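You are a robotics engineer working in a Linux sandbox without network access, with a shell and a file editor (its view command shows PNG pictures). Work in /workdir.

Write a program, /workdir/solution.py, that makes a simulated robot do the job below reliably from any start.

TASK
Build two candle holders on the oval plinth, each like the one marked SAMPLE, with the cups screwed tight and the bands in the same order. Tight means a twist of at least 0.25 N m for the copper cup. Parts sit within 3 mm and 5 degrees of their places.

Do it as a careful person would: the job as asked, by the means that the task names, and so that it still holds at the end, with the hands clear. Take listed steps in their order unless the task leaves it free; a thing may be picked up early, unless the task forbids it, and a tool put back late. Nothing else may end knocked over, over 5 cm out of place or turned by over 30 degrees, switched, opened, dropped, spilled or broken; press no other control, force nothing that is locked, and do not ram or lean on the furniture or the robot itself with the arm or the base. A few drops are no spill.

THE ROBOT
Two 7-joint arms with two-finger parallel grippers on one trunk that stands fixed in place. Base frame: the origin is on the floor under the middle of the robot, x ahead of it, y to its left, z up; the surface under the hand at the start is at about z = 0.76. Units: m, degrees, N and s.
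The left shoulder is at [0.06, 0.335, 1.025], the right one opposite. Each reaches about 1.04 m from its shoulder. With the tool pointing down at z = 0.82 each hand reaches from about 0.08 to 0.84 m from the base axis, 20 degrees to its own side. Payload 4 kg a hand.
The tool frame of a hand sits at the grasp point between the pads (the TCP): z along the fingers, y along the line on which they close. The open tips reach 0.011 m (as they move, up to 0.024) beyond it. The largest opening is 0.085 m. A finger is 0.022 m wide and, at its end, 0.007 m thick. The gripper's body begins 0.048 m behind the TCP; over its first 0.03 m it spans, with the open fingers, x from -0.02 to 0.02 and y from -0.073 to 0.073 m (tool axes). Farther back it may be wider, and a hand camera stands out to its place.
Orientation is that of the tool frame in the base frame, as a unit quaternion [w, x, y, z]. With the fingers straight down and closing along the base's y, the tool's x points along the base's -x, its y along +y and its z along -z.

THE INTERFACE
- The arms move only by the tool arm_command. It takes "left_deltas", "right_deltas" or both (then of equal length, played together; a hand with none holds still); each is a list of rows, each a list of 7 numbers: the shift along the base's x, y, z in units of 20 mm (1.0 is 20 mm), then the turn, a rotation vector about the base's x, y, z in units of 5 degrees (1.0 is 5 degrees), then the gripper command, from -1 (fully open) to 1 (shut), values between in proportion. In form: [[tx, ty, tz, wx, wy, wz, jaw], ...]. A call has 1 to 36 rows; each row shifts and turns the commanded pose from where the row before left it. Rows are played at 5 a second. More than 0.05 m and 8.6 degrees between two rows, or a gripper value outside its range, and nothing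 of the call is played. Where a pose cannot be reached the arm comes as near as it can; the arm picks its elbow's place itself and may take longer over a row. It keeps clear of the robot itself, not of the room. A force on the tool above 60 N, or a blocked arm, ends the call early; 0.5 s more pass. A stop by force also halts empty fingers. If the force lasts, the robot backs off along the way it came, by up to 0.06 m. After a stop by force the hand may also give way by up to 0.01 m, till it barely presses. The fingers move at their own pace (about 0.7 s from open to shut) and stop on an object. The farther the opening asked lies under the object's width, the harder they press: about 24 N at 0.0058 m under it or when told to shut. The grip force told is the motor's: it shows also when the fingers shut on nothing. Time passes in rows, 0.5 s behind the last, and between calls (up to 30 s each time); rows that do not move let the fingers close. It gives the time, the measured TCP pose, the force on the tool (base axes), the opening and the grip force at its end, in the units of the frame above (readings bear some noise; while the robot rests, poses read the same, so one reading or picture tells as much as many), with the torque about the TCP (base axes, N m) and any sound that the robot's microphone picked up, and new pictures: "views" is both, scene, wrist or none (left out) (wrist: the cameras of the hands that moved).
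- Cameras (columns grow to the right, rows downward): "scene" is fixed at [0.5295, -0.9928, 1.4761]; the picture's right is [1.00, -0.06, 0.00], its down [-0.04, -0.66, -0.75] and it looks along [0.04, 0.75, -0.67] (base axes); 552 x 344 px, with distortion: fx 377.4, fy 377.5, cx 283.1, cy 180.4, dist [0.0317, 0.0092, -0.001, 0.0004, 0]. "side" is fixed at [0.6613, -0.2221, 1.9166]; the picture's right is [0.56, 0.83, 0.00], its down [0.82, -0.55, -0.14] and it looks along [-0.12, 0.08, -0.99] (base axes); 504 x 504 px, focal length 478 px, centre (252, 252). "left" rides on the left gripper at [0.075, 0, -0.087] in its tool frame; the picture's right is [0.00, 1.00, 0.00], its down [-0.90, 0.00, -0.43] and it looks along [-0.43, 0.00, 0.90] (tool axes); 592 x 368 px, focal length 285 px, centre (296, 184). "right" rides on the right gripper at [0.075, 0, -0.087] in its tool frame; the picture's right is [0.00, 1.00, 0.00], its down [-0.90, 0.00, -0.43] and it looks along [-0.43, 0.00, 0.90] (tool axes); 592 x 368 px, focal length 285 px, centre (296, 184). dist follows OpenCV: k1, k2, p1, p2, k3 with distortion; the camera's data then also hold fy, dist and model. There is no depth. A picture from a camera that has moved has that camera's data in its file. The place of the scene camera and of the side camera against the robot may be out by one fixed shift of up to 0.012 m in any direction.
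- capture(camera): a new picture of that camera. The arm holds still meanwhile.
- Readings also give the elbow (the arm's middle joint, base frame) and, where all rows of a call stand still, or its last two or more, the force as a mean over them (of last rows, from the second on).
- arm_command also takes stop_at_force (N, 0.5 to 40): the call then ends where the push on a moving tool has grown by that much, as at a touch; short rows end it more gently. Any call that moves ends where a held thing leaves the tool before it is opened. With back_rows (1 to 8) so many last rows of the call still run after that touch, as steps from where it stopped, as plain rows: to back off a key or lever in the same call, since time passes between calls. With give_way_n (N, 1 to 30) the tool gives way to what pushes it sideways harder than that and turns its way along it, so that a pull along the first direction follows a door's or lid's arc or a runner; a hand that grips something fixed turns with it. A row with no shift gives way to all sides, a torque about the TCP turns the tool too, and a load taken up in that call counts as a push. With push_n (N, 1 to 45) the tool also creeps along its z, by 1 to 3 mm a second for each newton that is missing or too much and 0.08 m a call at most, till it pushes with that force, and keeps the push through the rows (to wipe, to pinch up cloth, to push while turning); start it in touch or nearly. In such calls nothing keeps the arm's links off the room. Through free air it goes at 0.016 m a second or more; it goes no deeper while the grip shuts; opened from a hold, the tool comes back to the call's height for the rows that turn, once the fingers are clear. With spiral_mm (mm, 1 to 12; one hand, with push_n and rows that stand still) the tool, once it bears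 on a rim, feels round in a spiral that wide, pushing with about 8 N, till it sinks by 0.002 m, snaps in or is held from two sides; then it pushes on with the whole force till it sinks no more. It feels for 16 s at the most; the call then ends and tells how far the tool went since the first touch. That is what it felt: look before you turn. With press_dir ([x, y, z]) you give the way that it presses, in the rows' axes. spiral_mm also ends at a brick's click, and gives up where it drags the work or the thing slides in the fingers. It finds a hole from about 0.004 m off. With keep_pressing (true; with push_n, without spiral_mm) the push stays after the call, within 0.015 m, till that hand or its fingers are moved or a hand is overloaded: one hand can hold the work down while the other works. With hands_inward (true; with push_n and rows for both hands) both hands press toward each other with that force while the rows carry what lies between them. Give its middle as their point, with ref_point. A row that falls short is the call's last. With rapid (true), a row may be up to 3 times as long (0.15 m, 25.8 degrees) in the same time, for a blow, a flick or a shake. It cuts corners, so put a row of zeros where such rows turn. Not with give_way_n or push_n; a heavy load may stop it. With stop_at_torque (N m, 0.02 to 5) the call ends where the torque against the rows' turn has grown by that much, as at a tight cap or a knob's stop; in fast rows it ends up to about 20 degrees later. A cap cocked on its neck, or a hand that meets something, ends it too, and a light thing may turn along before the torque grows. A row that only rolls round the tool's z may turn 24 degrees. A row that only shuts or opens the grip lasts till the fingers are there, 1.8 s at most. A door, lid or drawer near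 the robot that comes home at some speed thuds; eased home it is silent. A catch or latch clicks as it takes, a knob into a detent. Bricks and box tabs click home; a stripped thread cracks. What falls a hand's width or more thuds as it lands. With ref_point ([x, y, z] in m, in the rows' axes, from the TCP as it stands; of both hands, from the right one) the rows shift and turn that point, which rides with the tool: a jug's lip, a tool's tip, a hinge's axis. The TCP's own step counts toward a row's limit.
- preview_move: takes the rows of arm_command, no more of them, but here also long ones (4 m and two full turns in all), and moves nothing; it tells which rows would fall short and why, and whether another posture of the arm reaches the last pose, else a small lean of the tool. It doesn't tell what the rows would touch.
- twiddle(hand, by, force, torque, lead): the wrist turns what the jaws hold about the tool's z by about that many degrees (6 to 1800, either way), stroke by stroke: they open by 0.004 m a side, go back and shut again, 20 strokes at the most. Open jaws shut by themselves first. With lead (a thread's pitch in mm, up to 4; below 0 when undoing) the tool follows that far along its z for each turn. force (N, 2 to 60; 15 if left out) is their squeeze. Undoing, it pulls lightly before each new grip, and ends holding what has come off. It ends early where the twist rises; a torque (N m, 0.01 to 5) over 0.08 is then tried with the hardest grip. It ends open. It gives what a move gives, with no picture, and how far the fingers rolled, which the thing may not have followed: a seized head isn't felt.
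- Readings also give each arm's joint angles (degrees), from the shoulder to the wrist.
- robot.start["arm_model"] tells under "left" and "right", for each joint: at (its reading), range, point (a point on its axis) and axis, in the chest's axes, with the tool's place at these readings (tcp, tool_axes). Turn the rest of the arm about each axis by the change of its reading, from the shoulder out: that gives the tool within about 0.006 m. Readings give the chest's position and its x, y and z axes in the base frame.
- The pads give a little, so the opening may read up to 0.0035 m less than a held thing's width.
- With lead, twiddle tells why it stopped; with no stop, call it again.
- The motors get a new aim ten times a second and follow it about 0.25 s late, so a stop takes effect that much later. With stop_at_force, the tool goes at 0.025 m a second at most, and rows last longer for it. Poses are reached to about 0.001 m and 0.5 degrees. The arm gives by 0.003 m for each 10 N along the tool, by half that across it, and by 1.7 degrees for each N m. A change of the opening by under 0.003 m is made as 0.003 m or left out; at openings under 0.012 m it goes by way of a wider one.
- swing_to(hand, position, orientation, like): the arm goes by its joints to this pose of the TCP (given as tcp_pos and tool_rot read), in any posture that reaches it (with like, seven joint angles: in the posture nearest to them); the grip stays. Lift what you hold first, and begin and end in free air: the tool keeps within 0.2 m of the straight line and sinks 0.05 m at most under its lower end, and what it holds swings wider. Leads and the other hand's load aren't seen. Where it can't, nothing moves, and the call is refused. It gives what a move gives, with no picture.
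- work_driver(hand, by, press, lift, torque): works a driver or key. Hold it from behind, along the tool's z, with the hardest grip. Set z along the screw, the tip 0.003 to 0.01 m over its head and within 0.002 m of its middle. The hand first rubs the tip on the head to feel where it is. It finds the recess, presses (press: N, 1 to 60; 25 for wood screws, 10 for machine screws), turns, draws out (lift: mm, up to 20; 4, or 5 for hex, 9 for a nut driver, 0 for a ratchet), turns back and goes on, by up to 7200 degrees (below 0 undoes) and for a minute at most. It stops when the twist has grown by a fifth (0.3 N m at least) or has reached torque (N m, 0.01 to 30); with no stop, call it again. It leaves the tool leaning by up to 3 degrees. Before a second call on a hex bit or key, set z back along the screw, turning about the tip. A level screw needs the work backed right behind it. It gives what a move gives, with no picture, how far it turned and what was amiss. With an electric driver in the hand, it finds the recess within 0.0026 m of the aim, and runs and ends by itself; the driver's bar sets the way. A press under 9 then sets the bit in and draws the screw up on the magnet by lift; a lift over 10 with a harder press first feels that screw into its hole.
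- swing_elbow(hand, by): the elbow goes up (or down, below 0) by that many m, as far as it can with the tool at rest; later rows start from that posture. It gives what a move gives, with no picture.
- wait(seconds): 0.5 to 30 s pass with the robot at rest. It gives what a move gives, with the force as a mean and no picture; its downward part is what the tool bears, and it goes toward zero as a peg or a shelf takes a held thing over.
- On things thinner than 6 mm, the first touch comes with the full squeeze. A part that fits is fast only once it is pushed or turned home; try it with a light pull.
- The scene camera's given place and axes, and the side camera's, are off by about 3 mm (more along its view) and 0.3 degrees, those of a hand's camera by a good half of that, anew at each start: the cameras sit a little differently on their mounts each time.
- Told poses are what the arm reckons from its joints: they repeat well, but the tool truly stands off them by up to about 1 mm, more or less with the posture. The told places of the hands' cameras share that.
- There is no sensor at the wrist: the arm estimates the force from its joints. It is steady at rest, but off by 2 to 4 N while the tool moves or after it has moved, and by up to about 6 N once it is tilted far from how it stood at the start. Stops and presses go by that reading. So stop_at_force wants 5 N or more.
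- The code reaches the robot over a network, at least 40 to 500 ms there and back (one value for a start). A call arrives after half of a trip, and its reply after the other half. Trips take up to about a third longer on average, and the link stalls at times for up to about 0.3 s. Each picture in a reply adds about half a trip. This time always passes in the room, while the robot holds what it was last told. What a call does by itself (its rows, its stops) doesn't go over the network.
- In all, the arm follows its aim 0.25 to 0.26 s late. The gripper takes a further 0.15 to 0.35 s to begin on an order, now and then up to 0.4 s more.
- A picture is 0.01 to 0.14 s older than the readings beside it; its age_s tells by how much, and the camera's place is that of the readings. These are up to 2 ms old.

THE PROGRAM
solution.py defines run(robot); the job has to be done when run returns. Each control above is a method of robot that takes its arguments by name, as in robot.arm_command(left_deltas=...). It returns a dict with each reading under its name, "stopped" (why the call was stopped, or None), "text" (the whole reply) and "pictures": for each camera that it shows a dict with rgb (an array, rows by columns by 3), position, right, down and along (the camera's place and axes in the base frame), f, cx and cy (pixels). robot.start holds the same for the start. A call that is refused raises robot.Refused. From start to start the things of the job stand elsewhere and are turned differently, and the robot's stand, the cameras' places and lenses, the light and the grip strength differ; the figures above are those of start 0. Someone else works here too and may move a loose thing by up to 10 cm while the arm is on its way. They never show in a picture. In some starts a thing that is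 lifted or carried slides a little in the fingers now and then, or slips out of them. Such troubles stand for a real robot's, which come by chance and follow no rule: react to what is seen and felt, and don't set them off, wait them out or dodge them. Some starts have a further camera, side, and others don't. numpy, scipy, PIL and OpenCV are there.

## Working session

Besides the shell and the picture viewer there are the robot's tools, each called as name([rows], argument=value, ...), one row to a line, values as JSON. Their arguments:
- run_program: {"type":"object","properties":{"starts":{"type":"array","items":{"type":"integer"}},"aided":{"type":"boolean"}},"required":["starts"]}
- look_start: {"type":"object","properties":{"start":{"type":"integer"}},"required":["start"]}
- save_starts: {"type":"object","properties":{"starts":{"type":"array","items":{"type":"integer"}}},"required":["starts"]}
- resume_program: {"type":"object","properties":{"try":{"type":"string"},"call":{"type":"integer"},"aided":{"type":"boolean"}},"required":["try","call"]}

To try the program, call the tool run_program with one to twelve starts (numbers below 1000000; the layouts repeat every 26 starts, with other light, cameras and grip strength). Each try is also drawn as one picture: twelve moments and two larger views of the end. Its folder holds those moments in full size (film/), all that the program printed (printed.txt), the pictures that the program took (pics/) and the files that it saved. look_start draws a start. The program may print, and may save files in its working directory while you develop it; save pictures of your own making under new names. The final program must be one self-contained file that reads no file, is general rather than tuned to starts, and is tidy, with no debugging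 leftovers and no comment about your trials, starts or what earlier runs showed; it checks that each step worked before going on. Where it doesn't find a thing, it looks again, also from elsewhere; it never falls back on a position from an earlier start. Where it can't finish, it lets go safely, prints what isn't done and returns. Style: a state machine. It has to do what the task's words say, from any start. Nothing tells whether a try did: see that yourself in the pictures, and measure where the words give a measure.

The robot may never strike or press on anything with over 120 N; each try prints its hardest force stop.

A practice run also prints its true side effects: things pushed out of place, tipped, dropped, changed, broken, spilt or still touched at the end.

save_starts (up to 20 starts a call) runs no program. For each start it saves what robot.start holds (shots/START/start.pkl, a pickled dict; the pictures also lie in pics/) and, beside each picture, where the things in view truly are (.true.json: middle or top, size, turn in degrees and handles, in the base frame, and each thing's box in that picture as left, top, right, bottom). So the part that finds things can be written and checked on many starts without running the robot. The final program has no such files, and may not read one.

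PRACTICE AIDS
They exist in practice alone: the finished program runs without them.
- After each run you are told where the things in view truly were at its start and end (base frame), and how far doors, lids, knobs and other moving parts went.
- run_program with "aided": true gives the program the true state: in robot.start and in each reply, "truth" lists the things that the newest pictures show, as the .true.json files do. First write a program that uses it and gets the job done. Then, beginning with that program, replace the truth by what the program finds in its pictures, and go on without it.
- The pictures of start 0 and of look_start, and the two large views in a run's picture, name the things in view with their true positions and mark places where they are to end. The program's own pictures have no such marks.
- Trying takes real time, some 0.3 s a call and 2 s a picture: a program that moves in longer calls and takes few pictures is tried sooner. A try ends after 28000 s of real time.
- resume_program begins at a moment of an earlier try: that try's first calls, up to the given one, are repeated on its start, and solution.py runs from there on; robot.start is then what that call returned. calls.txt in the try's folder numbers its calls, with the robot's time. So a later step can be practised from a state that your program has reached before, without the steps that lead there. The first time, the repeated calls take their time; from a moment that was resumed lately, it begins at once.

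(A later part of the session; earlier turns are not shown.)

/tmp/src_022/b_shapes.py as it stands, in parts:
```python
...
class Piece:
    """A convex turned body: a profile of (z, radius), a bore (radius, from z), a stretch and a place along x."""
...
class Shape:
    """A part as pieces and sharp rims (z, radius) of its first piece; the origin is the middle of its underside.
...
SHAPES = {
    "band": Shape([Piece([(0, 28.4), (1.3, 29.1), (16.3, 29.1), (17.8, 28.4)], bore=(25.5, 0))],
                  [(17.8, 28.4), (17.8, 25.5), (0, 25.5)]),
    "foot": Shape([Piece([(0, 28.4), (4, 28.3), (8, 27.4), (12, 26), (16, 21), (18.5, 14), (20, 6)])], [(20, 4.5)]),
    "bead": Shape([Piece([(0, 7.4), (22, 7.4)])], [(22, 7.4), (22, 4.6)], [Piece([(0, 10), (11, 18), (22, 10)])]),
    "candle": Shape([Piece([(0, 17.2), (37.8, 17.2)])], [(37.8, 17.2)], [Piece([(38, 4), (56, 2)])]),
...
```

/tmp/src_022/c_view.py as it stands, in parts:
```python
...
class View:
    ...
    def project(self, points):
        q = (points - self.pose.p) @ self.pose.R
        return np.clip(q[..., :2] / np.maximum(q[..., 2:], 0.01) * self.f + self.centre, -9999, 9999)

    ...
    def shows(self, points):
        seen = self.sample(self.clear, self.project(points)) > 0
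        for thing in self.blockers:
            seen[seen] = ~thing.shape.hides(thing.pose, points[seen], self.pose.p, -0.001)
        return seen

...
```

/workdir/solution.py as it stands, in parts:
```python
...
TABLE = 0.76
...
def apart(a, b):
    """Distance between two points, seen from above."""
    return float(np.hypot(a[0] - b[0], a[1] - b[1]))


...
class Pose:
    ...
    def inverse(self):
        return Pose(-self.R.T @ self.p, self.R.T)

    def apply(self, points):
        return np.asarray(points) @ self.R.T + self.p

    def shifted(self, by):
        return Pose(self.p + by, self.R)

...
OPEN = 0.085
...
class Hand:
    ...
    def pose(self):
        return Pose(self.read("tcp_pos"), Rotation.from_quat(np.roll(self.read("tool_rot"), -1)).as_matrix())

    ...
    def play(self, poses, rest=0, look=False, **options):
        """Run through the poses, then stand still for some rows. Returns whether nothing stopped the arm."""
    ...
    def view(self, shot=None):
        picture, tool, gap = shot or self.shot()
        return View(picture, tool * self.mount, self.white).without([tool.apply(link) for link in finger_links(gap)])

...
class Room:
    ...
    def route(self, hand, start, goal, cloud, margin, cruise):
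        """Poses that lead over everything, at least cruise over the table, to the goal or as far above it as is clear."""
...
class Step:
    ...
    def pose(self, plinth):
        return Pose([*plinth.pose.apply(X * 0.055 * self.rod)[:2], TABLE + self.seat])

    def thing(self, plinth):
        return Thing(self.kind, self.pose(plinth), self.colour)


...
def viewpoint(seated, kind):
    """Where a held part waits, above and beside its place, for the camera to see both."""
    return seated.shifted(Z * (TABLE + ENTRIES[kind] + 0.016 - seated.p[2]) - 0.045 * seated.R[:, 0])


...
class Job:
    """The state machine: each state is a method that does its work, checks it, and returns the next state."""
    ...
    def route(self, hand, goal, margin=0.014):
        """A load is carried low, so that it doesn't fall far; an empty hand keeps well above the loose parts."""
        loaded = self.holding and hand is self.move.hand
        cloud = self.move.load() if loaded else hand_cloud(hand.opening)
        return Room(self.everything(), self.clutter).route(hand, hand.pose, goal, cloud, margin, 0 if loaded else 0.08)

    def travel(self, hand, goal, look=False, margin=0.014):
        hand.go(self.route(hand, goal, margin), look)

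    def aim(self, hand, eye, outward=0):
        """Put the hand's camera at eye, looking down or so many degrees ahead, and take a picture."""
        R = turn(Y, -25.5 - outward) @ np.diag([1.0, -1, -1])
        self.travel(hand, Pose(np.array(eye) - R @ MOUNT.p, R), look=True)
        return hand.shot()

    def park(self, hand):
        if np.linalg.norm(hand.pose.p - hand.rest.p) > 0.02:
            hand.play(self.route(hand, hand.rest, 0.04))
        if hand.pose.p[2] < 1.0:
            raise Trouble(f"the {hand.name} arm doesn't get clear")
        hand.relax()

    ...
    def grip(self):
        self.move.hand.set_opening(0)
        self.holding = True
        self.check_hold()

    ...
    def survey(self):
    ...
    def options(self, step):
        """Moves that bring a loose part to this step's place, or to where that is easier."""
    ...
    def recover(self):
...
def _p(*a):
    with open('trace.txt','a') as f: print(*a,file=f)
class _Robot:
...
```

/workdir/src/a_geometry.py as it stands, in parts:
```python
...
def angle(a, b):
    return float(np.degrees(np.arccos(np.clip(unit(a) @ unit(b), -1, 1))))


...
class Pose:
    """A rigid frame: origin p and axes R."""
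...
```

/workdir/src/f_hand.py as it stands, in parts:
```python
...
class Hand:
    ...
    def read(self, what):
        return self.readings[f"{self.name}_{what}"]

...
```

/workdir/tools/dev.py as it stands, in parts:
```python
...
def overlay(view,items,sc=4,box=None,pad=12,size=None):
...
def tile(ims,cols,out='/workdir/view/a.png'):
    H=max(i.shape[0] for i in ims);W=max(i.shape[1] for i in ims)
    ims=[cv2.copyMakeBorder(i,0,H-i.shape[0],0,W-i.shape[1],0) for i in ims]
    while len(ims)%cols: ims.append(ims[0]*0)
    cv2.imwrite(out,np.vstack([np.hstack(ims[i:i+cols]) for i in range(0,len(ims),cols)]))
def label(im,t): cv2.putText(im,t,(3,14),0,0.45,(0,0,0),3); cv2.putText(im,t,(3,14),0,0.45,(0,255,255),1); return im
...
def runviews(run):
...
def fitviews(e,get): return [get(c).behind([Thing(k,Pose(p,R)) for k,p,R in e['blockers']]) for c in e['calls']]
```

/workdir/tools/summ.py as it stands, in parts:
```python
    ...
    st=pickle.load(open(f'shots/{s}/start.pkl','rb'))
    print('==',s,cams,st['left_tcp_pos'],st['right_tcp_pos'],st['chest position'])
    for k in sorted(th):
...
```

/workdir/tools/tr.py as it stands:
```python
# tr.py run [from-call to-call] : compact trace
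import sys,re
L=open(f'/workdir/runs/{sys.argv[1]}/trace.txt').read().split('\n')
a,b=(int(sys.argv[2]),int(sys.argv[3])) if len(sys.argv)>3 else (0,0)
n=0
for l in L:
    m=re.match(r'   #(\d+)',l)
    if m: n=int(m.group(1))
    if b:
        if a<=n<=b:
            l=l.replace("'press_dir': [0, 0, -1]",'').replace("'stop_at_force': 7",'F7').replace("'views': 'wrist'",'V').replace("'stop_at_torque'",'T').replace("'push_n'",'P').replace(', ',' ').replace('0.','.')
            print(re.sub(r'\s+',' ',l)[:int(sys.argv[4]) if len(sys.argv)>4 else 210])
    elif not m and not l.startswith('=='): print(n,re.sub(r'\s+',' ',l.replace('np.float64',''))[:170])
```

run_program(starts=[57,61,62,64], aided=true)

```text
start 57: the program ran to its end; ended at 1456 s after 444 calls; force stops 0; side effects: none; picture: runs/023_start57/film.png
truly, at the start (base frame, m): oval plinth middle [0.553, -0.099, 0.794], turned 68.0 degrees; domed foot middle [0.685, 0.368, 0.77], turned -87.0 degrees; crystal bead middle [0.546, 0.07, 0.771], turned -102.0 degrees; silver rhinestone band middle [0.544, 0.372, 0.769], turned -86.0 degrees; black rhinestone band middle [0.709, 0.103, 0.769], turned -12.0 degrees; pink rhinestone band middle [0.625, 0.171, 0.769], turned -2.0 degrees; silver rhinestone band middle [0.595, 0.285, 0.769], turned -95.0 degrees; pink flameless candle middle [0.542, 0.198, 0.788], turned 22.0 degrees; domed foot middle [0.58, -0.378, 0.77], turned -1.0 degrees; crystal bead middle [0.692, -0.265, 0.771], turned -74.0 degrees; silver rhinestone band middle [0.612, -0.504, 0.769], turned -168.0 degrees; black rhinestone band middle [0.508, -0.262, 0.769], turned -83.0 degrees; pink rhinestone band middle [0.682, -0.15, 0.769], turned -95.0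 degrees; silver rhinestone band middle [0.496, -0.401, 0.769], turned -153.0 degrees; pink flameless candle middle [0.608, -0.262, 0.788], turned 35.0 degrees; copper cup middle [0.726, 0.209, 0.787], turned -156.0 degrees
truly, at the end (base frame, m): oval plinth middle [0.555, -0.098, 0.794], turned 69.0 degrees; domed foot middle [0.576, -0.047, 0.786], turned -125.0 degrees; crystal bead middle [0.575, -0.047, 0.807], turned -108.0 degrees; silver rhinestone band middle [0.576, -0.046, 0.863], turned -125.0 degrees; black rhinestone band middle [0.576, -0.046, 0.881], turned -25.0 degrees; pink rhinestone band middle [0.575, -0.046, 0.899], turned -36.0 degrees; silver rhinestone band middle [0.575, -0.046, 0.917], turned -125.0 degrees; pink flameless candle middle [0.575, -0.047, 0.943], turned 5.0 degrees; domed foot middle [0.535, -0.15, 0.786], turned 27.0 degrees; crystal bead middle [0.536, -0.15, 0.807], turned -28.0 degrees; silver rhinestone band middle [0.535, -0.15, 0.863], turned -127.0 degrees; black rhinestone band middle [0.535, -0.15, 0.881], turned -71.0 degrees; pink rhinestone band middle [0.534, -0.151, 0.899], turned -135.0 degrees; silver rhinestone band middle [0.535, -0.151, 0.917], turned -124.0 degrees; pink flameless candle middle [0.536, -0.151, 0.943], turned 48.0 degrees; copper cup middle [0.535, -0.151, 0.874], turned 55.0 degrees
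The sample's bands, from below: ['silver', 'black', 'pink', 'silver']
The cup is tight after 1500 degrees, with a twist of 0.43 N m.
set_down: the left arm was stopped: stopped in row 7 (left hand): the held thing left the tool; the commanded pose is now the measured one
The cup is tight after 1492 degrees, with a twist of 0.39 N m.
left: [] 0 troubles 0

start 61: the program ran to its end; ended at 1253 s after 412 calls; force stops 0; side effects: ch cup b on the floor; picture: runs/023_start61/film.png
truly, at the start (base frame, m): oval plinth middle [0.671, -0.059, 0.794], turned -98.0 degrees; domed foot middle [0.711, 0.117, 0.77], turned 58.0 degrees; crystal bead middle [0.538, -0.039, 0.771], turned -135.0 degrees; silver rhinestone band middle [0.479, 0.28, 0.769], turned -41.0 degrees; black rhinestone band middle [0.644, 0.335, 0.769], turned -74.0 degrees; pink rhinestone band middle [0.527, 0.048, 0.769], turned 78.0 degrees; silver rhinestone band middle [0.592, 0.233, 0.769], turned -95.0 degrees; pink flameless candle middle [0.489, 0.191, 0.788], turned -89.0 degrees; domed foot middle [0.487, -0.255, 0.77], turned 164.0 degrees; crystal bead middle [0.684, -0.487, 0.771], turned -47.0 degrees; silver rhinestone band middle [0.612, -0.44, 0.769], turned -90.0 degrees; black rhinestone band middle [0.511, -0.139, 0.769], turned 117.0 degrees; pink rhinestone band middle [0.621, -0.246, 0.769], turned 29.0 degrees; silver rhinestone band middle [0.51, -0.419, 0.769], turned 58.0 degrees; pink flameless candle middle [0.613, -0.357, 0.788], turned -131.0 degrees; copper cup middle [0.695, 0.234, 0.787], turned 177.0 degrees
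truly, at the end (base frame, m): oval plinth middle [0.672, -0.058, 0.794], turned -98.0 degrees; domed foot middle [0.68, -0.003, 0.786], turned 47.0 degrees; crystal bead middle [0.679, -0.003, 0.807], turned -80.0 degrees; silver rhinestone band middle [0.68, -0.002, 0.863], turned 98.0 degrees; black rhinestone band middle [0.68, -0.002, 0.881], turned -148.0 degrees; pink rhinestone band middle [0.679, -0.002, 0.899], turned 62.0 degrees; silver rhinestone band middle [0.679, -0.003, 0.917], turned -172.0 degrees; pink flameless candle middle [0.679, -0.002, 0.943], turned -66.0 degrees; domed foot middle [0.664, -0.113, 0.786], turned -171.0 degrees; crystal bead middle [0.663, -0.112, 0.807], turned 19.0 degrees; silver rhinestone band middle [0.612, -0.44, 0.769], turned -90.0 degrees; black rhinestone band middle [0.511, -0.139, 0.769], turned 117.0 degrees; pink rhinestone band middle [0.621, -0.246, 0.769], turned 29.0 degrees; silver rhinestone band middle [0.51, -0.419, 0.769], turned 58.0 degrees; pink flameless candle middle [0.613, -0.357, 0.788], turned -131.0 degrees; copper cup middle [0.68, -0.003, 0.874], turned 40.0 degrees
The sample's bands, from below: ['silver', 'black', 'pink', 'silver']
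line_up: the right arm was stopped: stopped in row 10 (right hand): the held thing left the tool; the commanded pose is now the measured one
The cup is tight after 1507 degrees, with a twist of 0.37 N m.
Can't find a cup that can be taken.
left: ['cup'] 6 troubles 0

start 62: the program ran to its end; ended at 1161 s after 399 calls; force stops 0; side effects: none; picture: runs/023_start62/film.png
truly, at the start (base frame, m): oval plinth middle [0.701, -0.13, 0.794], turned -79.0 degrees; domed foot middle [0.612, 0.112, 0.77], turned -33.0 degrees; crystal bead middle [0.702, 0.262, 0.771], turned -92.0 degrees; silver rhinestone band middle [0.587, 0.213, 0.769], turned -65.0 degrees; black rhinestone band middle [0.546, -0.037, 0.769], turned -4.0 degrees; pink rhinestone band middle [0.591, 0.338, 0.769], turned -126.0 degrees; silver rhinestone band middle [0.731, 0.084, 0.769], turned 170.0 degrees; pink flameless candle middle [0.623, 0.019, 0.788], turned 91.0 degrees; domed foot middle [0.571, -0.293, 0.77], turned -101.0 degrees; crystal bead middle [0.567, -0.374, 0.771], turned 70.0 degrees; silver rhinestone band middle [0.69, -0.509, 0.769], turned -90.0 degrees; black rhinestone band middle [0.754, -0.308, 0.769], turned 72.0 degrees; pink rhinestone band middle [0.559, -0.166, 0.769], turned 66.0 degrees; silver rhinestone band middle [0.555, -0.507, 0.769], turned 126.0 degrees; pink flameless candle middle [0.675, -0.286, 0.788], turned -130.0 degrees; copper cup middle [0.727, 0.196, 0.787], turned 1.0 degrees
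truly, at the end (base frame, m): oval plinth middle [0.701, -0.129, 0.794], turned -80.0 degrees; domed foot middle [0.691, -0.075, 0.786], turned -50.0 degrees; crystal bead middle [0.691, -0.075, 0.807], turned -45.0 degrees; silver rhinestone band middle [0.691, -0.074, 0.863], turned -119.0 degrees; black rhinestone band middle [0.692, -0.074, 0.881], turned 61.0 degrees; pink rhinestone band middle [0.691, -0.074, 0.899], turned 141.0 degrees; silver rhinestone band middle [0.692, -0.074, 0.917], turned 160.0 degrees; pink flameless candle middle [0.692, -0.074, 0.943], turned 81.0 degrees; domed foot middle [0.711, -0.184, 0.786], turned -107.0 degrees; crystal bead middle [0.712, -0.184, 0.807], turned 85.0 degrees; silver rhinestone band middle [0.711, -0.185, 0.863], turned -78.0 degrees; black rhinestone band middle [0.711, -0.184, 0.881], turned 83.0 degrees; pink rhinestone band middle [0.71, -0.185, 0.899], turned 119.0 degrees; silver rhinestone band middle [0.711, -0.185, 0.917], turned 113.0 degrees; pink flameless candle middle [0.711, -0.184, 0.943], turned -90.0 degrees; copper cup middle [0.691, -0.074, 0.874], turned -166.0 degrees
The sample's bands, from below: ['silver', 'black', 'pink', 'silver']
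The cup is tight after 1478 degrees, with a twist of 0.70 N m.
The cup is tight after 1472 degrees, with a twist of 0.66 N m.
left: [] 0 troubles 0

start 64: the program ran to its end; ended at 1168 s after 458 calls; force stops 0; side effects: none; picture: runs/023_start64/film.png
truly, at the start (base frame, m): oval plinth middle [0.661, -0.045, 0.794], turned 81.0 degrees; domed foot middle [0.611, 0.252, 0.77], turned -74.0 degrees; crystal bead middle [0.532, 0.176, 0.771], turned -90.0 degrees; silver rhinestone band middle [0.525, 0.34, 0.769], turned -1.0 degrees; black rhinestone band middle [0.701, 0.238, 0.769], turned 168.0 degrees; pink rhinestone band middle [0.511, 0.25, 0.769], turned -92.0 degrees; silver rhinestone band middle [0.53, 0.422, 0.769], turned 13.0 degrees; pink flameless candle middle [0.639, 0.117, 0.788], turned -124.0 degrees; domed foot middle [0.487, -0.253, 0.77], turned 174.0 degrees; crystal bead middle [0.527, -0.059, 0.771], turned 39.0 degrees; silver rhinestone band middle [0.537, -0.379, 0.769], turned 59.0 degrees; black rhinestone band middle [0.533, -0.147, 0.769], turned 51.0 degrees; pink rhinestone band middle [0.51, 0.065, 0.769], turned -167.0 degrees; silver rhinestone band middle [0.676, -0.359, 0.769], turned 135.0 degrees; pink flameless candle middle [0.614, -0.243, 0.788], turned -29.0 degrees; copper cup middle [0.714, 0.357, 0.787], turned 9.0 degrees
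truly, at the end (base frame, m): oval plinth middle [0.654, -0.034, 0.794], turned 72.0 degrees; domed foot middle [0.671, 0.018, 0.786], turned -162.0 degrees; crystal bead middle [0.671, 0.018, 0.807], turned -130.0 degrees; silver rhinestone band middle [0.671, 0.019, 0.917], turned -104.0 degrees; black rhinestone band middle [0.671, 0.019, 0.881], turned 135.0 degrees; pink rhinestone band middle [0.671, 0.019, 0.899], turned -98.0 degrees; silver rhinestone band middle [0.672, 0.019, 0.863], turned -103.0 degrees; pink flameless candle middle [0.671, 0.019, 0.943], turned -160.0 degrees; domed foot middle [0.637, -0.087, 0.786], turned -170.0 degrees; crystal bead middle [0.638, -0.087, 0.807], turned 20.0 degrees; silver rhinestone band middle [0.637, -0.088, 0.863], turned 86.0 degrees; black rhinestone band middle [0.637, -0.087, 0.881], turned 100.0 degrees; pink rhinestone band middle [0.637, -0.088, 0.899], turned 174.0 degrees; silver rhinestone band middle [0.637, -0.088, 0.917], turned 160.0 degrees; pink flameless candle middle [0.637, -0.088, 0.943], turned -60.0 degrees; copper cup middle [0.637, -0.088, 0.874], turned -88.0 degrees
The sample's bands, from below: ['silver', 'black', 'pink', 'silver']
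The cup is tight after 1506 degrees, with a twist of 0.61 N m.
The cup has slid in the fingers; it is put down and taken anew.
The cup is tight after 1470 degrees, with a twist of 0.66 N m.
left: [] 0 troubles 0
```

```bash
cd /workdir; for r in 61 57; do n=$(python3 tools/tr.py 023_start$r | grep '!!' | head -1 | cut -d' ' -f1); python3 tools/tr.py 023_start$r $((n-7)) $((n+1)) 215; done; python3 tools/tr.py 018_start32 | grep '!!' | cut -c1-150
```

```text
 #102 t=338 r n=1 p [.5609 -.0558 .8335] F [-1.4 -1.0 1.4] T [-.07 -.03 -.3] gap .0629 q [-11 64 -23 78 -43 64 -50] 
== choose ('cup' 1)
 #103 preview_move every row is in reach
 move right cup [ .5586 -.0471 .76 ] -> [ .6786 -.0021 .818 ] tilt 15 rolls 0 0 cost 1.44 (np.float64(6.0) np.float64(-6.0)) cpu .8
== pick ('cup' 1)
 #104 t=345 r n=25 {V} p [.5563 -.0484 .9092] F [1.2 .4 -.6] T [-.15 .2 -.12] gap .0629 q [20 34 -16 90 13 43 -10] 
 fit pick cup p [ .5585 -.0479 .7604] moved [-.1 .2 .4] tilt .0 sup .83
 #105 t=348 r n=1 p [.5565 -.0486 .9095] F [.4 .3 .9] T [-.08 .11 -.11] gap .0629 q [19 34 -16 90 13 43 -10] 
 #106 t=349 r n=1 p [.5558 -.0493 .9093] F [-.4 .5 1.0] T [-.15 .09 -.18] gap .0629 q [19 34 -16 90 13 43 -9] 
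 #107 t=351 r n=10 {F7} p [.5573 -.0495 .8609] F [-.3 -.9 .2] T [.07 -.12 -.01] gap .0629 q [20 38 -14 93 15 36 -11] 
 #108 t=353 r n=1 p [.5572 -.0491 .8616] F [-.5 .2 .5] T [-.03 -.02 -.1] gap .0489 q [20 38 -14 93 15 36 -11] 
== line_up ('cup' 1)
 #109 t=356 r n=12 {V} p [.6302 -.0272 .9507] F [-.2 .5 .5] T [-.09 .03 -.22] gap .0281 q [20 41 -15 68 12 58 -7] row 10 (right hand): the held thing left the tool; the commanded 
!! line_up Trouble('the right arm was stopped: stopped in row 10 (right hand): the held thing left the tool; the commanded pose is now the measured one')
== recover ('cup' 1)
 #110 t=358 r n=1 p [.6303 -.0271 .9509] F [-.3 -1.5 -.1] T [.22 -.01 -.17] gap .0637 q [20 41 -15 68 12 58 -7] 
 #261 t=883 r n=13 p [.4496 -.4999 1.0601] F [.0 .7 -2.1] T [-.08 .08 .15] gap .0852 q [-36 17 -17 85 5 79 -4] 
 #262 preview_move every row is in reach
 move left cup [.7785 .2328 .7893] -> [.5327 .0618 .76 ] tilt -50 rolls -36 -89 cost .25 None cpu 2.5
== pick ('cup' 1)
 #263 t=891 l n=30 {V} p [.7109 .2006 .8516] F [.8 .8 .0] T [-.24 -.03 -.25] gap .0632 q [43 49 30 94 40 18 -90] 
 fit pick cup p [.7784 .2321 .7891] moved [-.1 .4 -.2] tilt 93.0 sup .80
 #264 t=893 l n=1 p [.7103 .2015 .8514] F [.9 1.1 .4] T [-.3 -.06 -.17] gap .0632 q [44 49 30 94 41 17 -90] 
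 #265 t=894 l n=1 p [.7101 .2017 .8522] F [.7 1.0 -.1] T [-.24 -.15 -.25] gap .0632 q [43 48 30 94 41 17 -89] 
 #266 t=898 l n=12 {F7} p [.71 .201 .7925] F [.3 .8 1.8] T [-.24 .03 -.16] gap .0632 q [46 57 35 95 40 9 -94] 
 #267 t=900 l n=1 p [.7105 .2011 .7926] F [.3 .8 1.6] T [-.21 .01 -.23] gap .0488 q [47 57 36 95 40 8 -95] 
== set_down ('cup' 1)
 #268 t=902 l n=23 {V} p [.6701 .171 .8352] F [.0 1.2 1.5] T [-.18 .01 -.29] gap .0 q [25 42 5 95 32 20 -83] row 7 (left hand): the held thing left the tool; the commanded p 
!! set_down Trouble('the left arm was stopped: stopped in row 7 (left hand): the held thing left the tool; the commanded pose is now the measured one')
== recover ('cup' 1)
 #269 t=904 l n=1 p [.67 .171 .8356] F [.0 1.1 1.4] T [-.19 .01 -.26] gap .0628 q [25 42 5 95 32 20 -83] 
40 !! line_up Trouble('the right arm was stopped: stopped in row 5 (right hand): the held thing left the tool; the commanded pose is now the measured 
```

View /workdir/runs/023_start61/film.png

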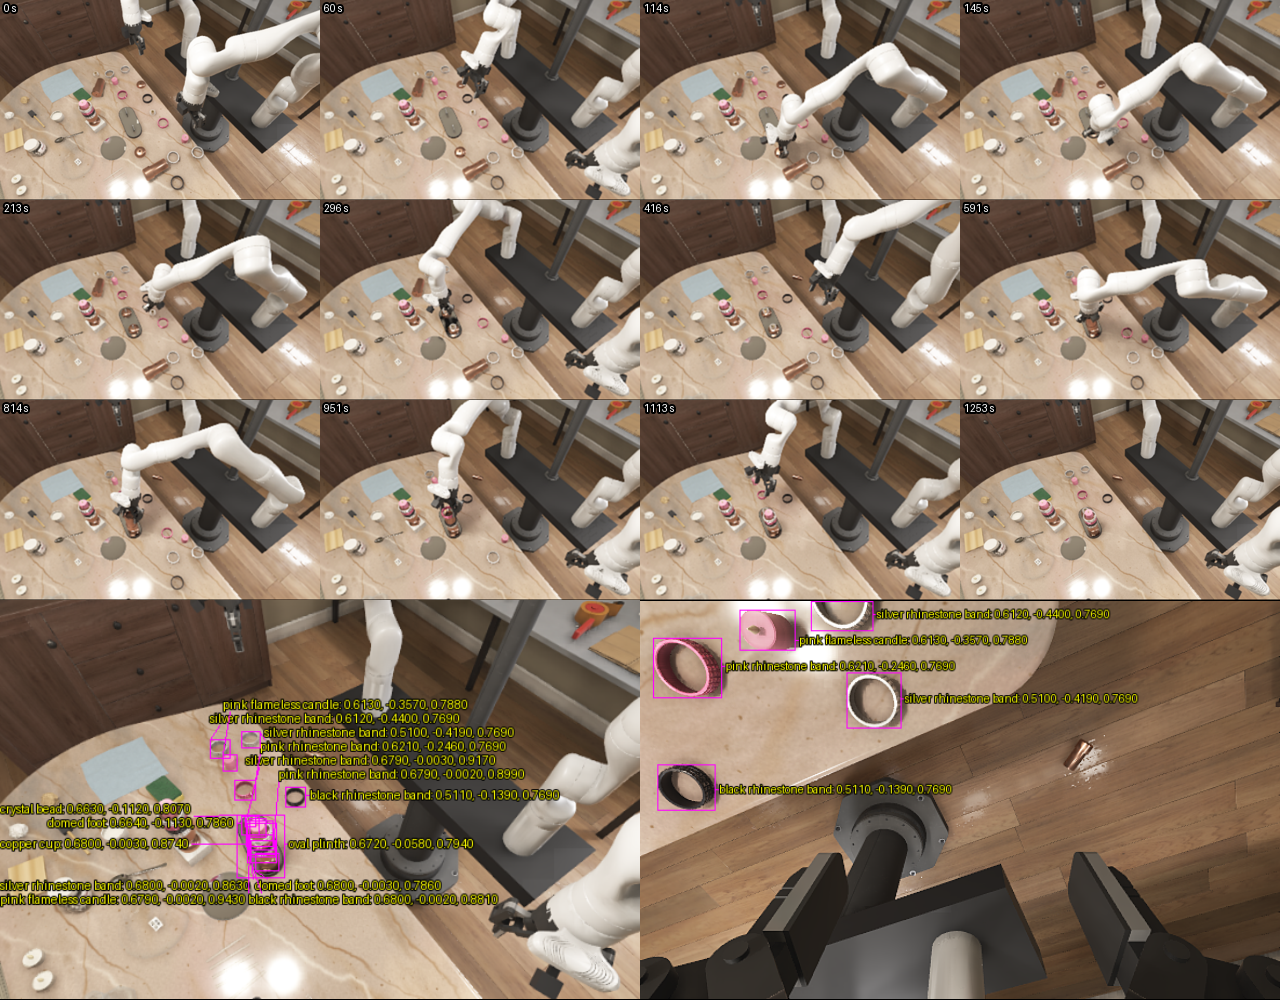

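```bash
cd /workdir; cat tools/build.py; cat > tools/exp_drop.py <<'E'


# ---- drop experiment (dev only)
import random as _rnd
class _Skip(Exception): pass
def _drop(self):
    move, hand, step = self.move, self.move.hand, self.step
    goal = viewpoint(move.end, step.kind) * move.grip if move.builds else (move.end * move.grip).shifted(0.015 * Z)
    poses = self.route(hand, goal)
    low = [k for k, p in enumerate(poses) if (p * move.grip.inverse()).p[2] < TABLE + 0.11 and k > 1]
    k = _rnd.choice(low)
    rows = hand.rows(poses[:k + 1]); hand.opening = move.width + 0.008
    more = hand.rows(poses[:k + 3])[len(rows):] or [[0.0] * 6 + [hand.jaw]]
    rows = rows + more
    while rows:
        hand.readings.update(hand.robot.arm_command(**{f"{hand.name}_deltas": rows[:36]})); rows = rows[36:]
    held = hand.pose * move.grip.inverse()
    self.holding = False
    hand.play([], rest=10)
    self.travel(hand, hand.pose.shifted(0.05 * Z))
    hand.opening = OPEN
    self.aim(hand, (min(held.p[0], 0.68), held.p[1], 1.1)); hand.view()
    tr = [t for t in hand.readings.get('truth', []) if move.thing.kind in t['name']]
    tr = sorted(tr, key=lambda t: apart(t['centre'], held.p))[:1]
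    _p('DROP', _CTX['call'], move.thing.kind, 'build' if move.builds else 'stage', 'row', k, '/', len(poses), 'at', np.round(held.p, 3), 'h %.0f' % ((held.apply(move.thing.shape.cloud)[:, 2].min() - TABLE) * 1000), [(t['centre'], t['tilt']) for t in tr])
    for h in self.hands: self.park(h)
    self.misses = 0
    self.survey()
def run(robot):
    J = Job(_Robot(robot)); _rnd.seed(int(robot.start['left_tcp_pos'][0] * 1e4))
    st = J.get_ready
    while st != J.choose: st = st()
    def skip(what): raise _Skip(what)
    J.look_again = skip
    def one(step, drop):
        J.plans = lambda: [(step, J.options(step))]
        st = J.choose
        try:
            for _ in range(40):
                if drop and st in (J.line_up, J.set_down) and (J.move.builds or _rnd.random() < 0.5): return _drop(J)
                st = st()
                if step.done: return
        except _Skip as e: _p('SKIP', e)
        except Trouble as e:
            _p('TROUBLE', e); J.recover()(); 
    S = lambda kind: [s for s in J.steps if s.kind == kind]
    for s in S('foot'): one(s, True); one(s, True); one(s, False)
    for s in S('bead'):
        if [t for t in S('foot') if t.rod == s.rod][0].done: one(s, True); one(s, True); one(s, False)
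    for s in S('cup') * 2: one(s, True)
    for s in S('candle') * 2: one(s, True)
    print(''.join(l[:150] + ('' if len(l) < 150 else '\n') for l in open('trace.txt') if l.startswith(('DROP', 'SKIP', 'TROUBLE'))).replace('DROP ', ''))
E
python3 tools/build.py dev && cat tools/exp_drop.py >> solution.py
```

```text
import sys,glob
s=''.join(open(f).read() for f in sorted(glob.glob('/workdir/src/[a-z]_*.py')))
if len(sys.argv)>1:
    stop=int(sys.argv[2]) if len(sys.argv)>2 else 0
    s+='\nSTOP_AFTER=%d\nSTATES="get_ready survey study_sample choose pick set_down line_up put_on regrip screw check inspect recover stop".split()\n'%stop+open('/workdir/tools/devlog.py').read()
open('/workdir/solution.py','w').write(s); compile(s,'solution.py','exec'); print(len(s.splitlines()),'lines')
1636 lines
```

run_program(starts=[66,69,70], aided=true)

```text
start 66: the program ran to its end; ended at 1057 s after 294 calls; force stops 0; side effects: ch cup a on the floor; ch band1 b on the floor; glue stick was pushed out of place; picture: runs/024_start66/film.png
truly, at the start (base frame, m): oval plinth middle [0.598, -0.06, 0.794], turned -92.0 degrees; domed foot middle [0.484, 0.089, 0.77], turned 150.0 degrees; crystal bead middle [0.514, -0.102, 0.771], turned -169.0 degrees; silver rhinestone band middle [0.486, 0.326, 0.769], turned -129.0 degrees; black rhinestone band middle [0.637, 0.103, 0.769], turned -93.0 degrees; pink rhinestone band middle [0.462, 0.209, 0.769], turned -167.0 degrees; silver rhinestone band middle [0.637, 0.344, 0.769], turned 88.0 degrees; pink flameless candle middle [0.447, -0.112, 0.788], turned 102.0 degrees; domed foot middle [0.447, -0.342, 0.77], turned -130.0 degrees; crystal bead middle [0.539, -0.393, 0.771], turned 40.0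 degrees; silver rhinestone band middle [0.639, -0.487, 0.769], turned -45.0 degrees; black rhinestone band middle [0.422, -0.218, 0.769], turned -50.0 degrees; pink rhinestone band middle [0.653, -0.241, 0.769], turned 176.0 degrees; silver rhinestone band middle [0.496, -0.508, 0.769], turned -150.0 degrees; pink flameless candle middle [0.512, -0.211, 0.788], turned 18.0 degrees; copper cup middle [0.596, 0.226, 0.787], turned -75.0 degrees
truly, at the end (base frame, m): oval plinth middle [0.598, -0.06, 0.794], turned -92.0 degrees; domed foot middle [0.525, -0.13, 0.77], turned -34.0 degrees; crystal bead middle [0.479, -0.122, 0.771], turned 159.0 degrees; silver rhinestone band middle [0.486, 0.326, 0.769], turned -129.0 degrees; black rhinestone band middle [0.637, 0.103, 0.769], turned -93.0 degrees; pink rhinestone band middle [0.462, 0.209, 0.769], turned -167.0 degrees; silver rhinestone band middle [0.637, 0.344, 0.769], turned 88.0 degrees; pink flameless candle middle [0.441, -0.009, 0.777], turned 27.0 degrees; domed foot middle [0.534, -0.074, 0.779], turned -96.0 degrees; crystal bead middle [0.539, -0.393, 0.771], turned 40.0 degrees; silver rhinestone band middle [0.639, -0.487, 0.769], turned -45.0 degrees; black rhinestone band middle [0.476, -0.4, 0.009], turned -66.0 degrees; pink rhinestone band middle [0.658, -0.244, 0.769], turned 176.0 degrees; silver rhinestone band middle [0.496, -0.508, 0.769], turned -150.0 degrees; pink flameless candle middle [0.587, -0.19, 0.777], turned 107.0 degrees; copper cup middle [0.368, 0.468, 0.027], turned 80.0 degrees
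The sample's bands, from below: ['silver', 'black', 'pink', 'silver']
The foot is not where it was.
The foot is not where it was.
29 foot build row 9 / 12 at [0.562 0.021 0.842] h 82 [([0.502, 0.059, 0.77], 180)]
48 foot build row 20 / 26 at [ 0.55  -0.059  0.822] h 62 [([0.543, -0.073, 0.782], 27)]
TROUBLE the fingers met something beside the foot
SKIP the foot
87 foot build row 10 / 15 at [ 0.548 -0.105  0.844] h 84 [([0.529, -0.121, 0.776], 151)]
SKIP the foot
109 cup build row 20 / 26 at [ 0.569 -0.06   0.85 ] h 90 [([0.596, 0.226, 0.787], 93)]
140 cup build row 6 / 15 at [ 0.56  -0.211  0.824] h 64 [([0.444, -0.247, 0.787], 94)]
176 cup build row 13 / 14 at [ 0.562 -0.027  0.851] h 90 [([0.455, -0.026, 0.787], 93)]
196 cup stage row 9 / 18 at [0.514 0.018 0.803] h 27 [([0.368, 0.468, 0.027], 93)]
217 candle build row 7 / 21 at [ 0.47  -0.063  0.799] h 38 [([0.442, -0.01, 0.777], 90)]
236 candle build row 10 / 19 at [ 0.501 -0.134  0.847] h 87 [([0.587, -0.19, 0.777], 90)]
TROUBLE something is in the way of the candle
TROUBLE something is in the way of the candle

start 69: the program ran to its end; ended at 910 s after 252 calls; force stops 0; side effects: none; picture: runs/024_start69/film.png
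truly, at the start (base frame, m): oval plinth middle [0.72, -0.143, 0.794], turned -90.0 degrees; domed foot middle [0.656, 0.089, 0.77], turned 25.0 degrees; crystal bead middle [0.609, -0.205, 0.771], turned -67.0 degrees; silver rhinestone band middle [0.563, 0.092, 0.769], turned -27.0 degrees; black rhinestone band middle [0.759, 0.094, 0.769], turned -80.0 degrees; pink rhinestone band middle [0.566, 0.234, 0.769], turned -168.0 degrees; silver rhinestone band middle [0.593, 0.33, 0.769], turned 132.0 degrees; pink flameless candle middle [0.612, -0.041, 0.788], turned -117.0 degrees; domed foot middle [0.539, -0.436, 0.77], turned -9.0 degrees; crystal bead middle [0.618, -0.143, 0.771], turned 87.0 degrees; silver rhinestone band middle [0.662, -0.538, 0.769], turned 52.0 degrees; black rhinestone band middle [0.66, -0.335, 0.769], turned 168.0 degrees; pink rhinestone band middle [0.741, -0.302, 0.769], turned -92.0 degrees; silver rhinestone band middle [0.566, -0.345, 0.769], turned 43.0 degrees; pink flameless candle middle [0.549, -0.131, 0.788], turned 54.0 degrees; copper cup middle [0.703, 0.193, 0.787], turned 176.0 degrees
truly, at the end (base frame, m): oval plinth middle [0.72, -0.143, 0.794], turned -90.0 degrees; domed foot middle [0.72, -0.198, 0.786], turned 30.0 degrees; crystal bead middle [0.719, -0.198, 0.807], turned 27.0 degrees; silver rhinestone band middle [0.563, 0.092, 0.769], turned -27.0 degrees; black rhinestone band middle [0.808, 0.075, 0.769], turned -76.0 degrees; pink rhinestone band middle [0.566, 0.234, 0.769], turned -168.0 degrees; silver rhinestone band middle [0.593, 0.33, 0.769], turned 132.0 degrees; pink flameless candle middle [0.702, -0.065, 0.793], turned -74.0 degrees; domed foot middle [0.572, -0.371, 0.788],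 turned 14.0 degrees; crystal bead middle [0.615, -0.134, 0.771], turned 89.0 degrees; silver rhinestone band middle [0.662, -0.538, 0.769], turned 52.0 degrees; black rhinestone band middle [0.66, -0.33, 0.769], turned 170.0 degrees; pink rhinestone band middle [0.741, -0.302, 0.769], turned -92.0 degrees; silver rhinestone band middle [0.566, -0.352, 0.769], turned 46.0 degrees; pink flameless candle middle [0.693, -0.127, 0.793], turned 147.0 degrees; copper cup middle [0.628, -0.209, 0.787], turned -6.0 degrees
The sample's bands, from below: ['silver', 'black', 'pink', 'silver']
The foot is not where it was.
28 foot build row 6 / 21 at [ 0.58  -0.383  0.794] h 34 [([0.572, -0.371, 0.788], 0)]
SKIP the foot
SKIP a foot that can be taken
SKIP a foot that can be taken
SKIP a foot that can be taken
TROUBLE the bead is not in the fingers
79 bead build row 7 / 16 at [ 0.63  -0.22   0.775] h 15 [([0.627, -0.221, 0.771], 0)]
133 cup build row 7 / 12 at [ 0.664 -0.216  0.85 ] h 89 [([0.703, 0.193, 0.787], 93)]
153 cup stage row 11 / 25 at [0.717 0.15  0.813] h 30 [([0.739, 0.054, 0.787], 93)]
186 cup build row 4 / 18 at [ 0.654 -0.375  0.803] h 43 [([0.653, -0.393, 0.816], 0)]
205 cup build row 8 / 23 at [ 0.66  -0.293  0.803] h 42 [([0.62, -0.209, 0.787], 93)]
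224 candle build row 11 / 18 at [ 0.648 -0.191  0.887] h 126 [([0.693, -0.127, 0.793], 90)]
243 candle build row 9 / 16 at [ 0.661 -0.088  0.887] h 127 [([0.702, -0.065, 0.793], 89)]
SKIP a foot that can be taken
SKIP a foot that can be taken

start 70: the program ran to its end; ended at 1292 s after 374 calls; force stops 0; side effects: none; picture: runs/024_start70/film.png
truly, at the start (base frame, m): oval plinth middle [0.699, -0.062, 0.794], turned -94.0 degrees; domed foot middle [0.587, 0.011, 0.77], turned -47.0 degrees; crystal bead middle [0.589, 0.226, 0.771], turned 136.0 degrees; silver rhinestone band middle [0.66, 0.26, 0.769], turned -89.0 degrees; black rhinestone band middle [0.748, 0.278, 0.769], turned 46.0 degrees; pink rhinestone band middle [0.562, 0.403, 0.769], turned 169.0 degrees; silver rhinestone band middle [0.695, 0.402, 0.769], turned 41.0 degrees; pink flameless candle middle [0.614, 0.139, 0.788], turned -44.0 degrees; domed foot middle [0.553, -0.266, 0.77], turned -98.0 degrees; crystal bead middle [0.563, -0.071, 0.771], turned 27.0 degrees; silver rhinestone band middle [0.761, -0.374, 0.769], turned -57.0 degrees; black rhinestone band middle [0.568, -0.177, 0.769], turned -142.0 degrees; pink rhinestone band middle [0.752, -0.21, 0.769], turned -90.0 degrees; silver rhinestone band middle [0.544, -0.388, 0.769], turned -155.0 degrees; pink flameless candle middle [0.627, -0.399, 0.788], turned -141.0 degrees; copper cup middle [0.724, 0.135, 0.787], turned 79.0 degrees
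truly, at the end (base frame, m): oval plinth middle [0.699, -0.062, 0.794], turned -94.0 degrees; domed foot middle [0.703, -0.007, 0.786], turned -74.0 degrees; crystal bead middle [0.703, -0.007, 0.807], turned 175.0 degrees; silver rhinestone band middle [0.66, 0.26, 0.769], turned -89.0 degrees; black rhinestone band middle [0.748, 0.278, 0.769], turned 46.0 degrees; pink rhinestone band middle [0.562, 0.403, 0.769], turned 169.0 degrees; silver rhinestone band middle [0.695, 0.402, 0.769], turned 41.0 degrees; pink flameless candle middle [0.674, 0.109, 0.777], turned 45.0 degrees; domed foot middle [0.644, -0.134, 0.782], turned -45.0 degrees; crystal bead middle [0.563, -0.071, 0.771], turned 27.0 degrees; silver rhinestone band middle [0.761, -0.374, 0.769], turned -57.0 degrees; black rhinestone band middle [0.568, -0.177, 0.769], turned -142.0 degrees; pink rhinestone band middle [0.751, -0.208, 0.769], turned -90.0 degrees; silver rhinestone band middle [0.544, -0.388, 0.769], turned -155.0 degrees; pink flameless candle middle [0.778, -0.263, 0.777], turned -112.0 degrees; copper cup middle [0.538, 0.119, 0.787], turned -116.0 degrees
The sample's bands, from below: ['silver', 'black', 'pink', 'silver']
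29 foot build row 5 / 11 at [ 0.642 -0.017  0.823] h 63 [([0.622, -0.017, 0.77], 0)]
50 foot build row 2 / 11 at [ 0.628 -0.011  0.79 ] h 29 [([0.613, -0.013, 0.77], 0)]
86 foot build row 16 / 18 at [ 0.652 -0.132  0.843] h 83 [([0.645, -0.134, 0.782], 28)]
105 foot build row 8 / 10 at [ 0.653 -0.132  0.843] h 83 [([0.643, -0.135, 0.781], 25)]
TROUBLE the right arm fell short
148 bead build row 13 / 18 at [0.659 0.029 0.823] h 63 []
168 bead build row 4 / 13 at [0.665 0.068 0.825] h 65 []
201 cup stage row 14 / 27 at [0.69  0.111 0.805] h 24 [([0.537, 0.117, 0.787], 94)]
220 cup stage row 13 / 17 at [ 0.591 -0.339  0.805] h 15 [([0.537, 0.117, 0.787], 94)]
253 cup build row 10 / 18 at [0.637 0.072 0.801] h 41 [([0.537, 0.117, 0.787], 94)]
272 cup build row 17 / 20 at [ 0.666 -0.152  0.848] h 88 [([0.537, 0.117, 0.787], 94)]
291 candle build row 6 / 20 at [0.578 0.038 0.835] h 75 [([0.597, 0.01, 0.788], 0)]
310 candle build row 16 / 26 at [ 0.645 -0.216  0.827] h 67 [([0.778, -0.263, 0.777], 90)]
330 candle build row 5 / 16 at [ 0.625 -0.005  0.807] h 47 [([0.637, 0.042, 0.777], 90)]
364 candle stage row 9 / 19 at [0.57  0.019 0.79 ] h 18 [([0.674, 0.109, 0.777], 90)]
```

```bash
cd /workdir; cat > /tmp/d1.py <<'E'
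exec(open('/workdir/tools/dev.py').read())
ims=[]
for run,call,c in [('024_start66',29,(0.502,0.059,0.77)),('024_start66',48,(0.543,-0.073,0.782)),('024_start66',87,(0.529,-0.121,0.776)),('024_start69',28,(0.572,-0.371,0.788)),('024_start70',86,(0.645,-0.134,0.782)),('024_start69',243,(0.70,-0.09,0.793))]:
    L,get=runviews(run)
    C=[e['call'] for e in L if e['what']=='view' and e['call']>=call][:9]
    V=[get(k) for k in C]; V=[v for v in V if v.shows(np.array([c]))[0]]
    V=[V[0]]+sorted(V[1:],key=lambda v:np.linalg.norm(v.pose.p-c))[:2]
    for v in V:
        uv=v.project(np.array([c]))[0]; r=0.07*v.f/np.linalg.norm(v.pose.p-c)
        ims.append(label(overlay(v,[(SHAPES['bead'],Pose((9,9,0)))],box=[*(uv-r),*(uv+r)],size=280),f"{run[-2:]} #{v.entry['call']}"))
tile(ims,6)
E
python3 /tmp/d1.py
```

```text
(no output)
```

View /workdir/view/a.png

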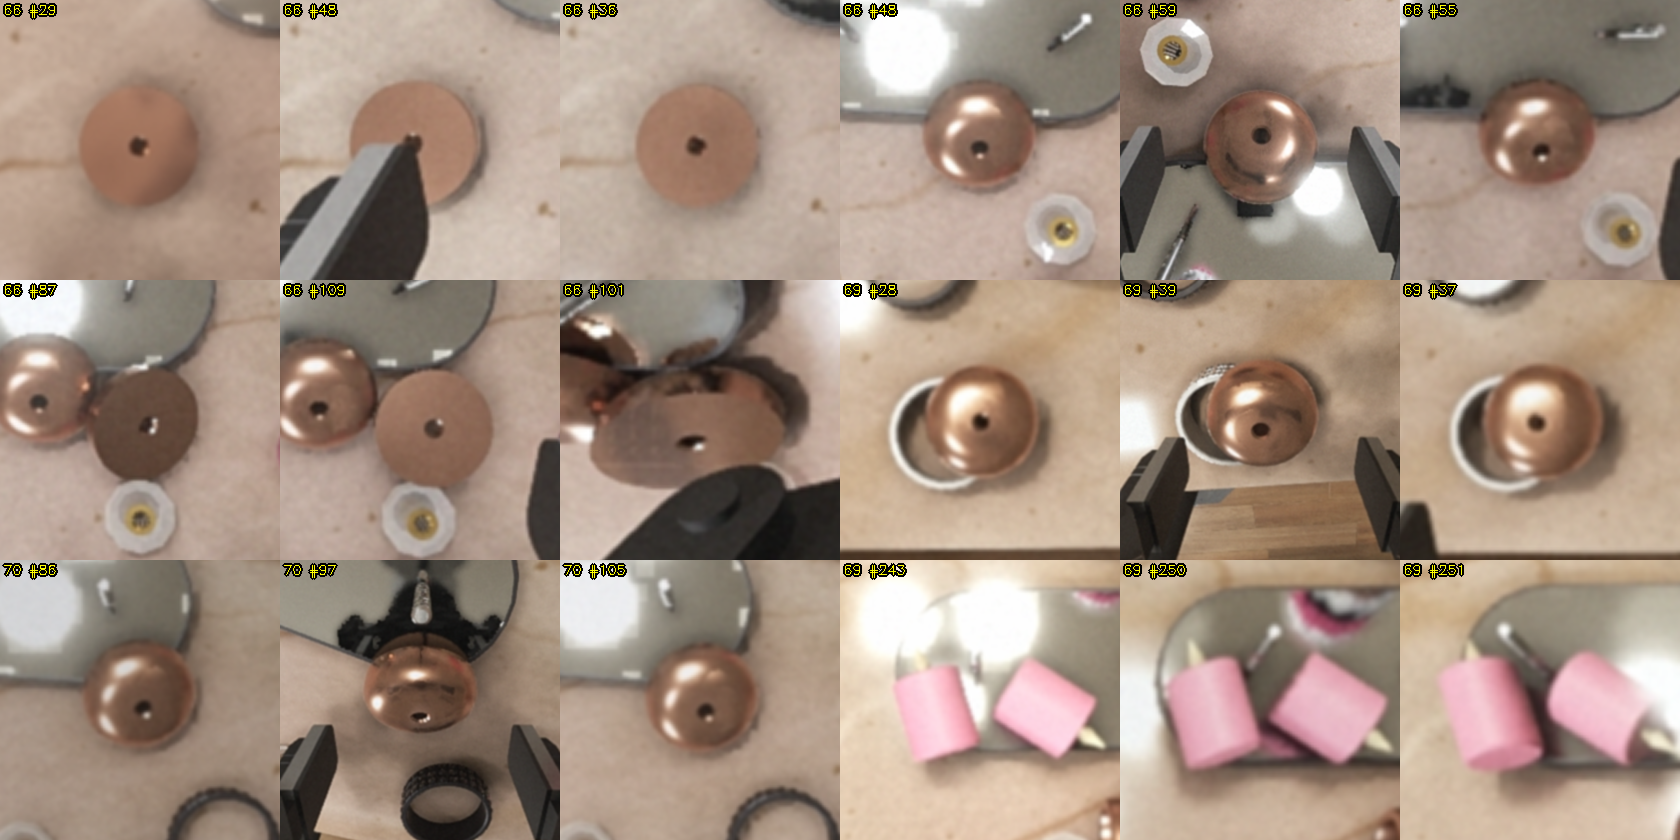

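```bash
cd /workdir; cat > /tmp/d2.py <<'E'
exec(open('/workdir/tools/dev.py').read())
ims=[]
W=Shape([Piece([(0,17.2),(37.8,17.2)]),Piece([(37.8,2),(42,4),(47,3.6),(56,0.3)])],[])
for run in ('024_start66','024_start70'):
    L,get=runviews(run)
    for e in L:
        if e['what']=='fit' and e['who']=='pick' and e['kind']=='candle' and angle(Pose(*e['pose']).axis,Z)>45:
            v=fitviews(e,get)[0]; P=Pose(*e['pose']); c=P.apply(Z*0.019)
            uv=v.project(np.array([c]))[0]; r=0.045*v.f/np.linalg.norm(v.pose.p-c)
            ims.append(label(overlay(v,[(W,P)],box=[*(uv-r),*(uv+r)],size=340),f"{run[-2:]} #{v.entry['call']} {e['support']:.2f}"))
L,get=runviews('024_start70')
for c in (310,330,364):
    v=get(c); t=[t for x in L if x['what']=='truth' and x['call']==c for t in x['truth'] if 'candle' in t['name'] and t['tilt']>45][0]; print(t)
    c=np.array(t['centre']); uv=v.project(np.array([c]))[0]; r=0.045*v.f/np.linalg.norm(v.pose.p-c)
    ims.append(overlay(v,[(W,Pose((9,9,0)))],box=[*(uv-r),*(uv+r)],size=340))
tile(ims[:10],5)
E
python3 /tmp/d2.py | cut -c1-250
```

```text
{'name': 'pink flameless candle', 'centre': [0.778, -0.263, 0.777], 'size': [0.035, 0.034, 0.056], 'yaw': -112.0, 'tilt': 90, 'foot_top_z': [0.754, 0.801]}
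{'name': 'pink flameless candle', 'centre': [0.637, 0.042, 0.777], 'size': [0.035, 0.034, 0.056], 'yaw': -21.0, 'tilt': 90, 'foot_top_z': [0.756, 0.799]}
{'name': 'pink flameless candle', 'centre': [0.674, 0.109, 0.777], 'size': [0.035, 0.034, 0.056], 'yaw': 45.0, 'tilt': 90, 'foot_top_z': [0.755, 0.8]}
```

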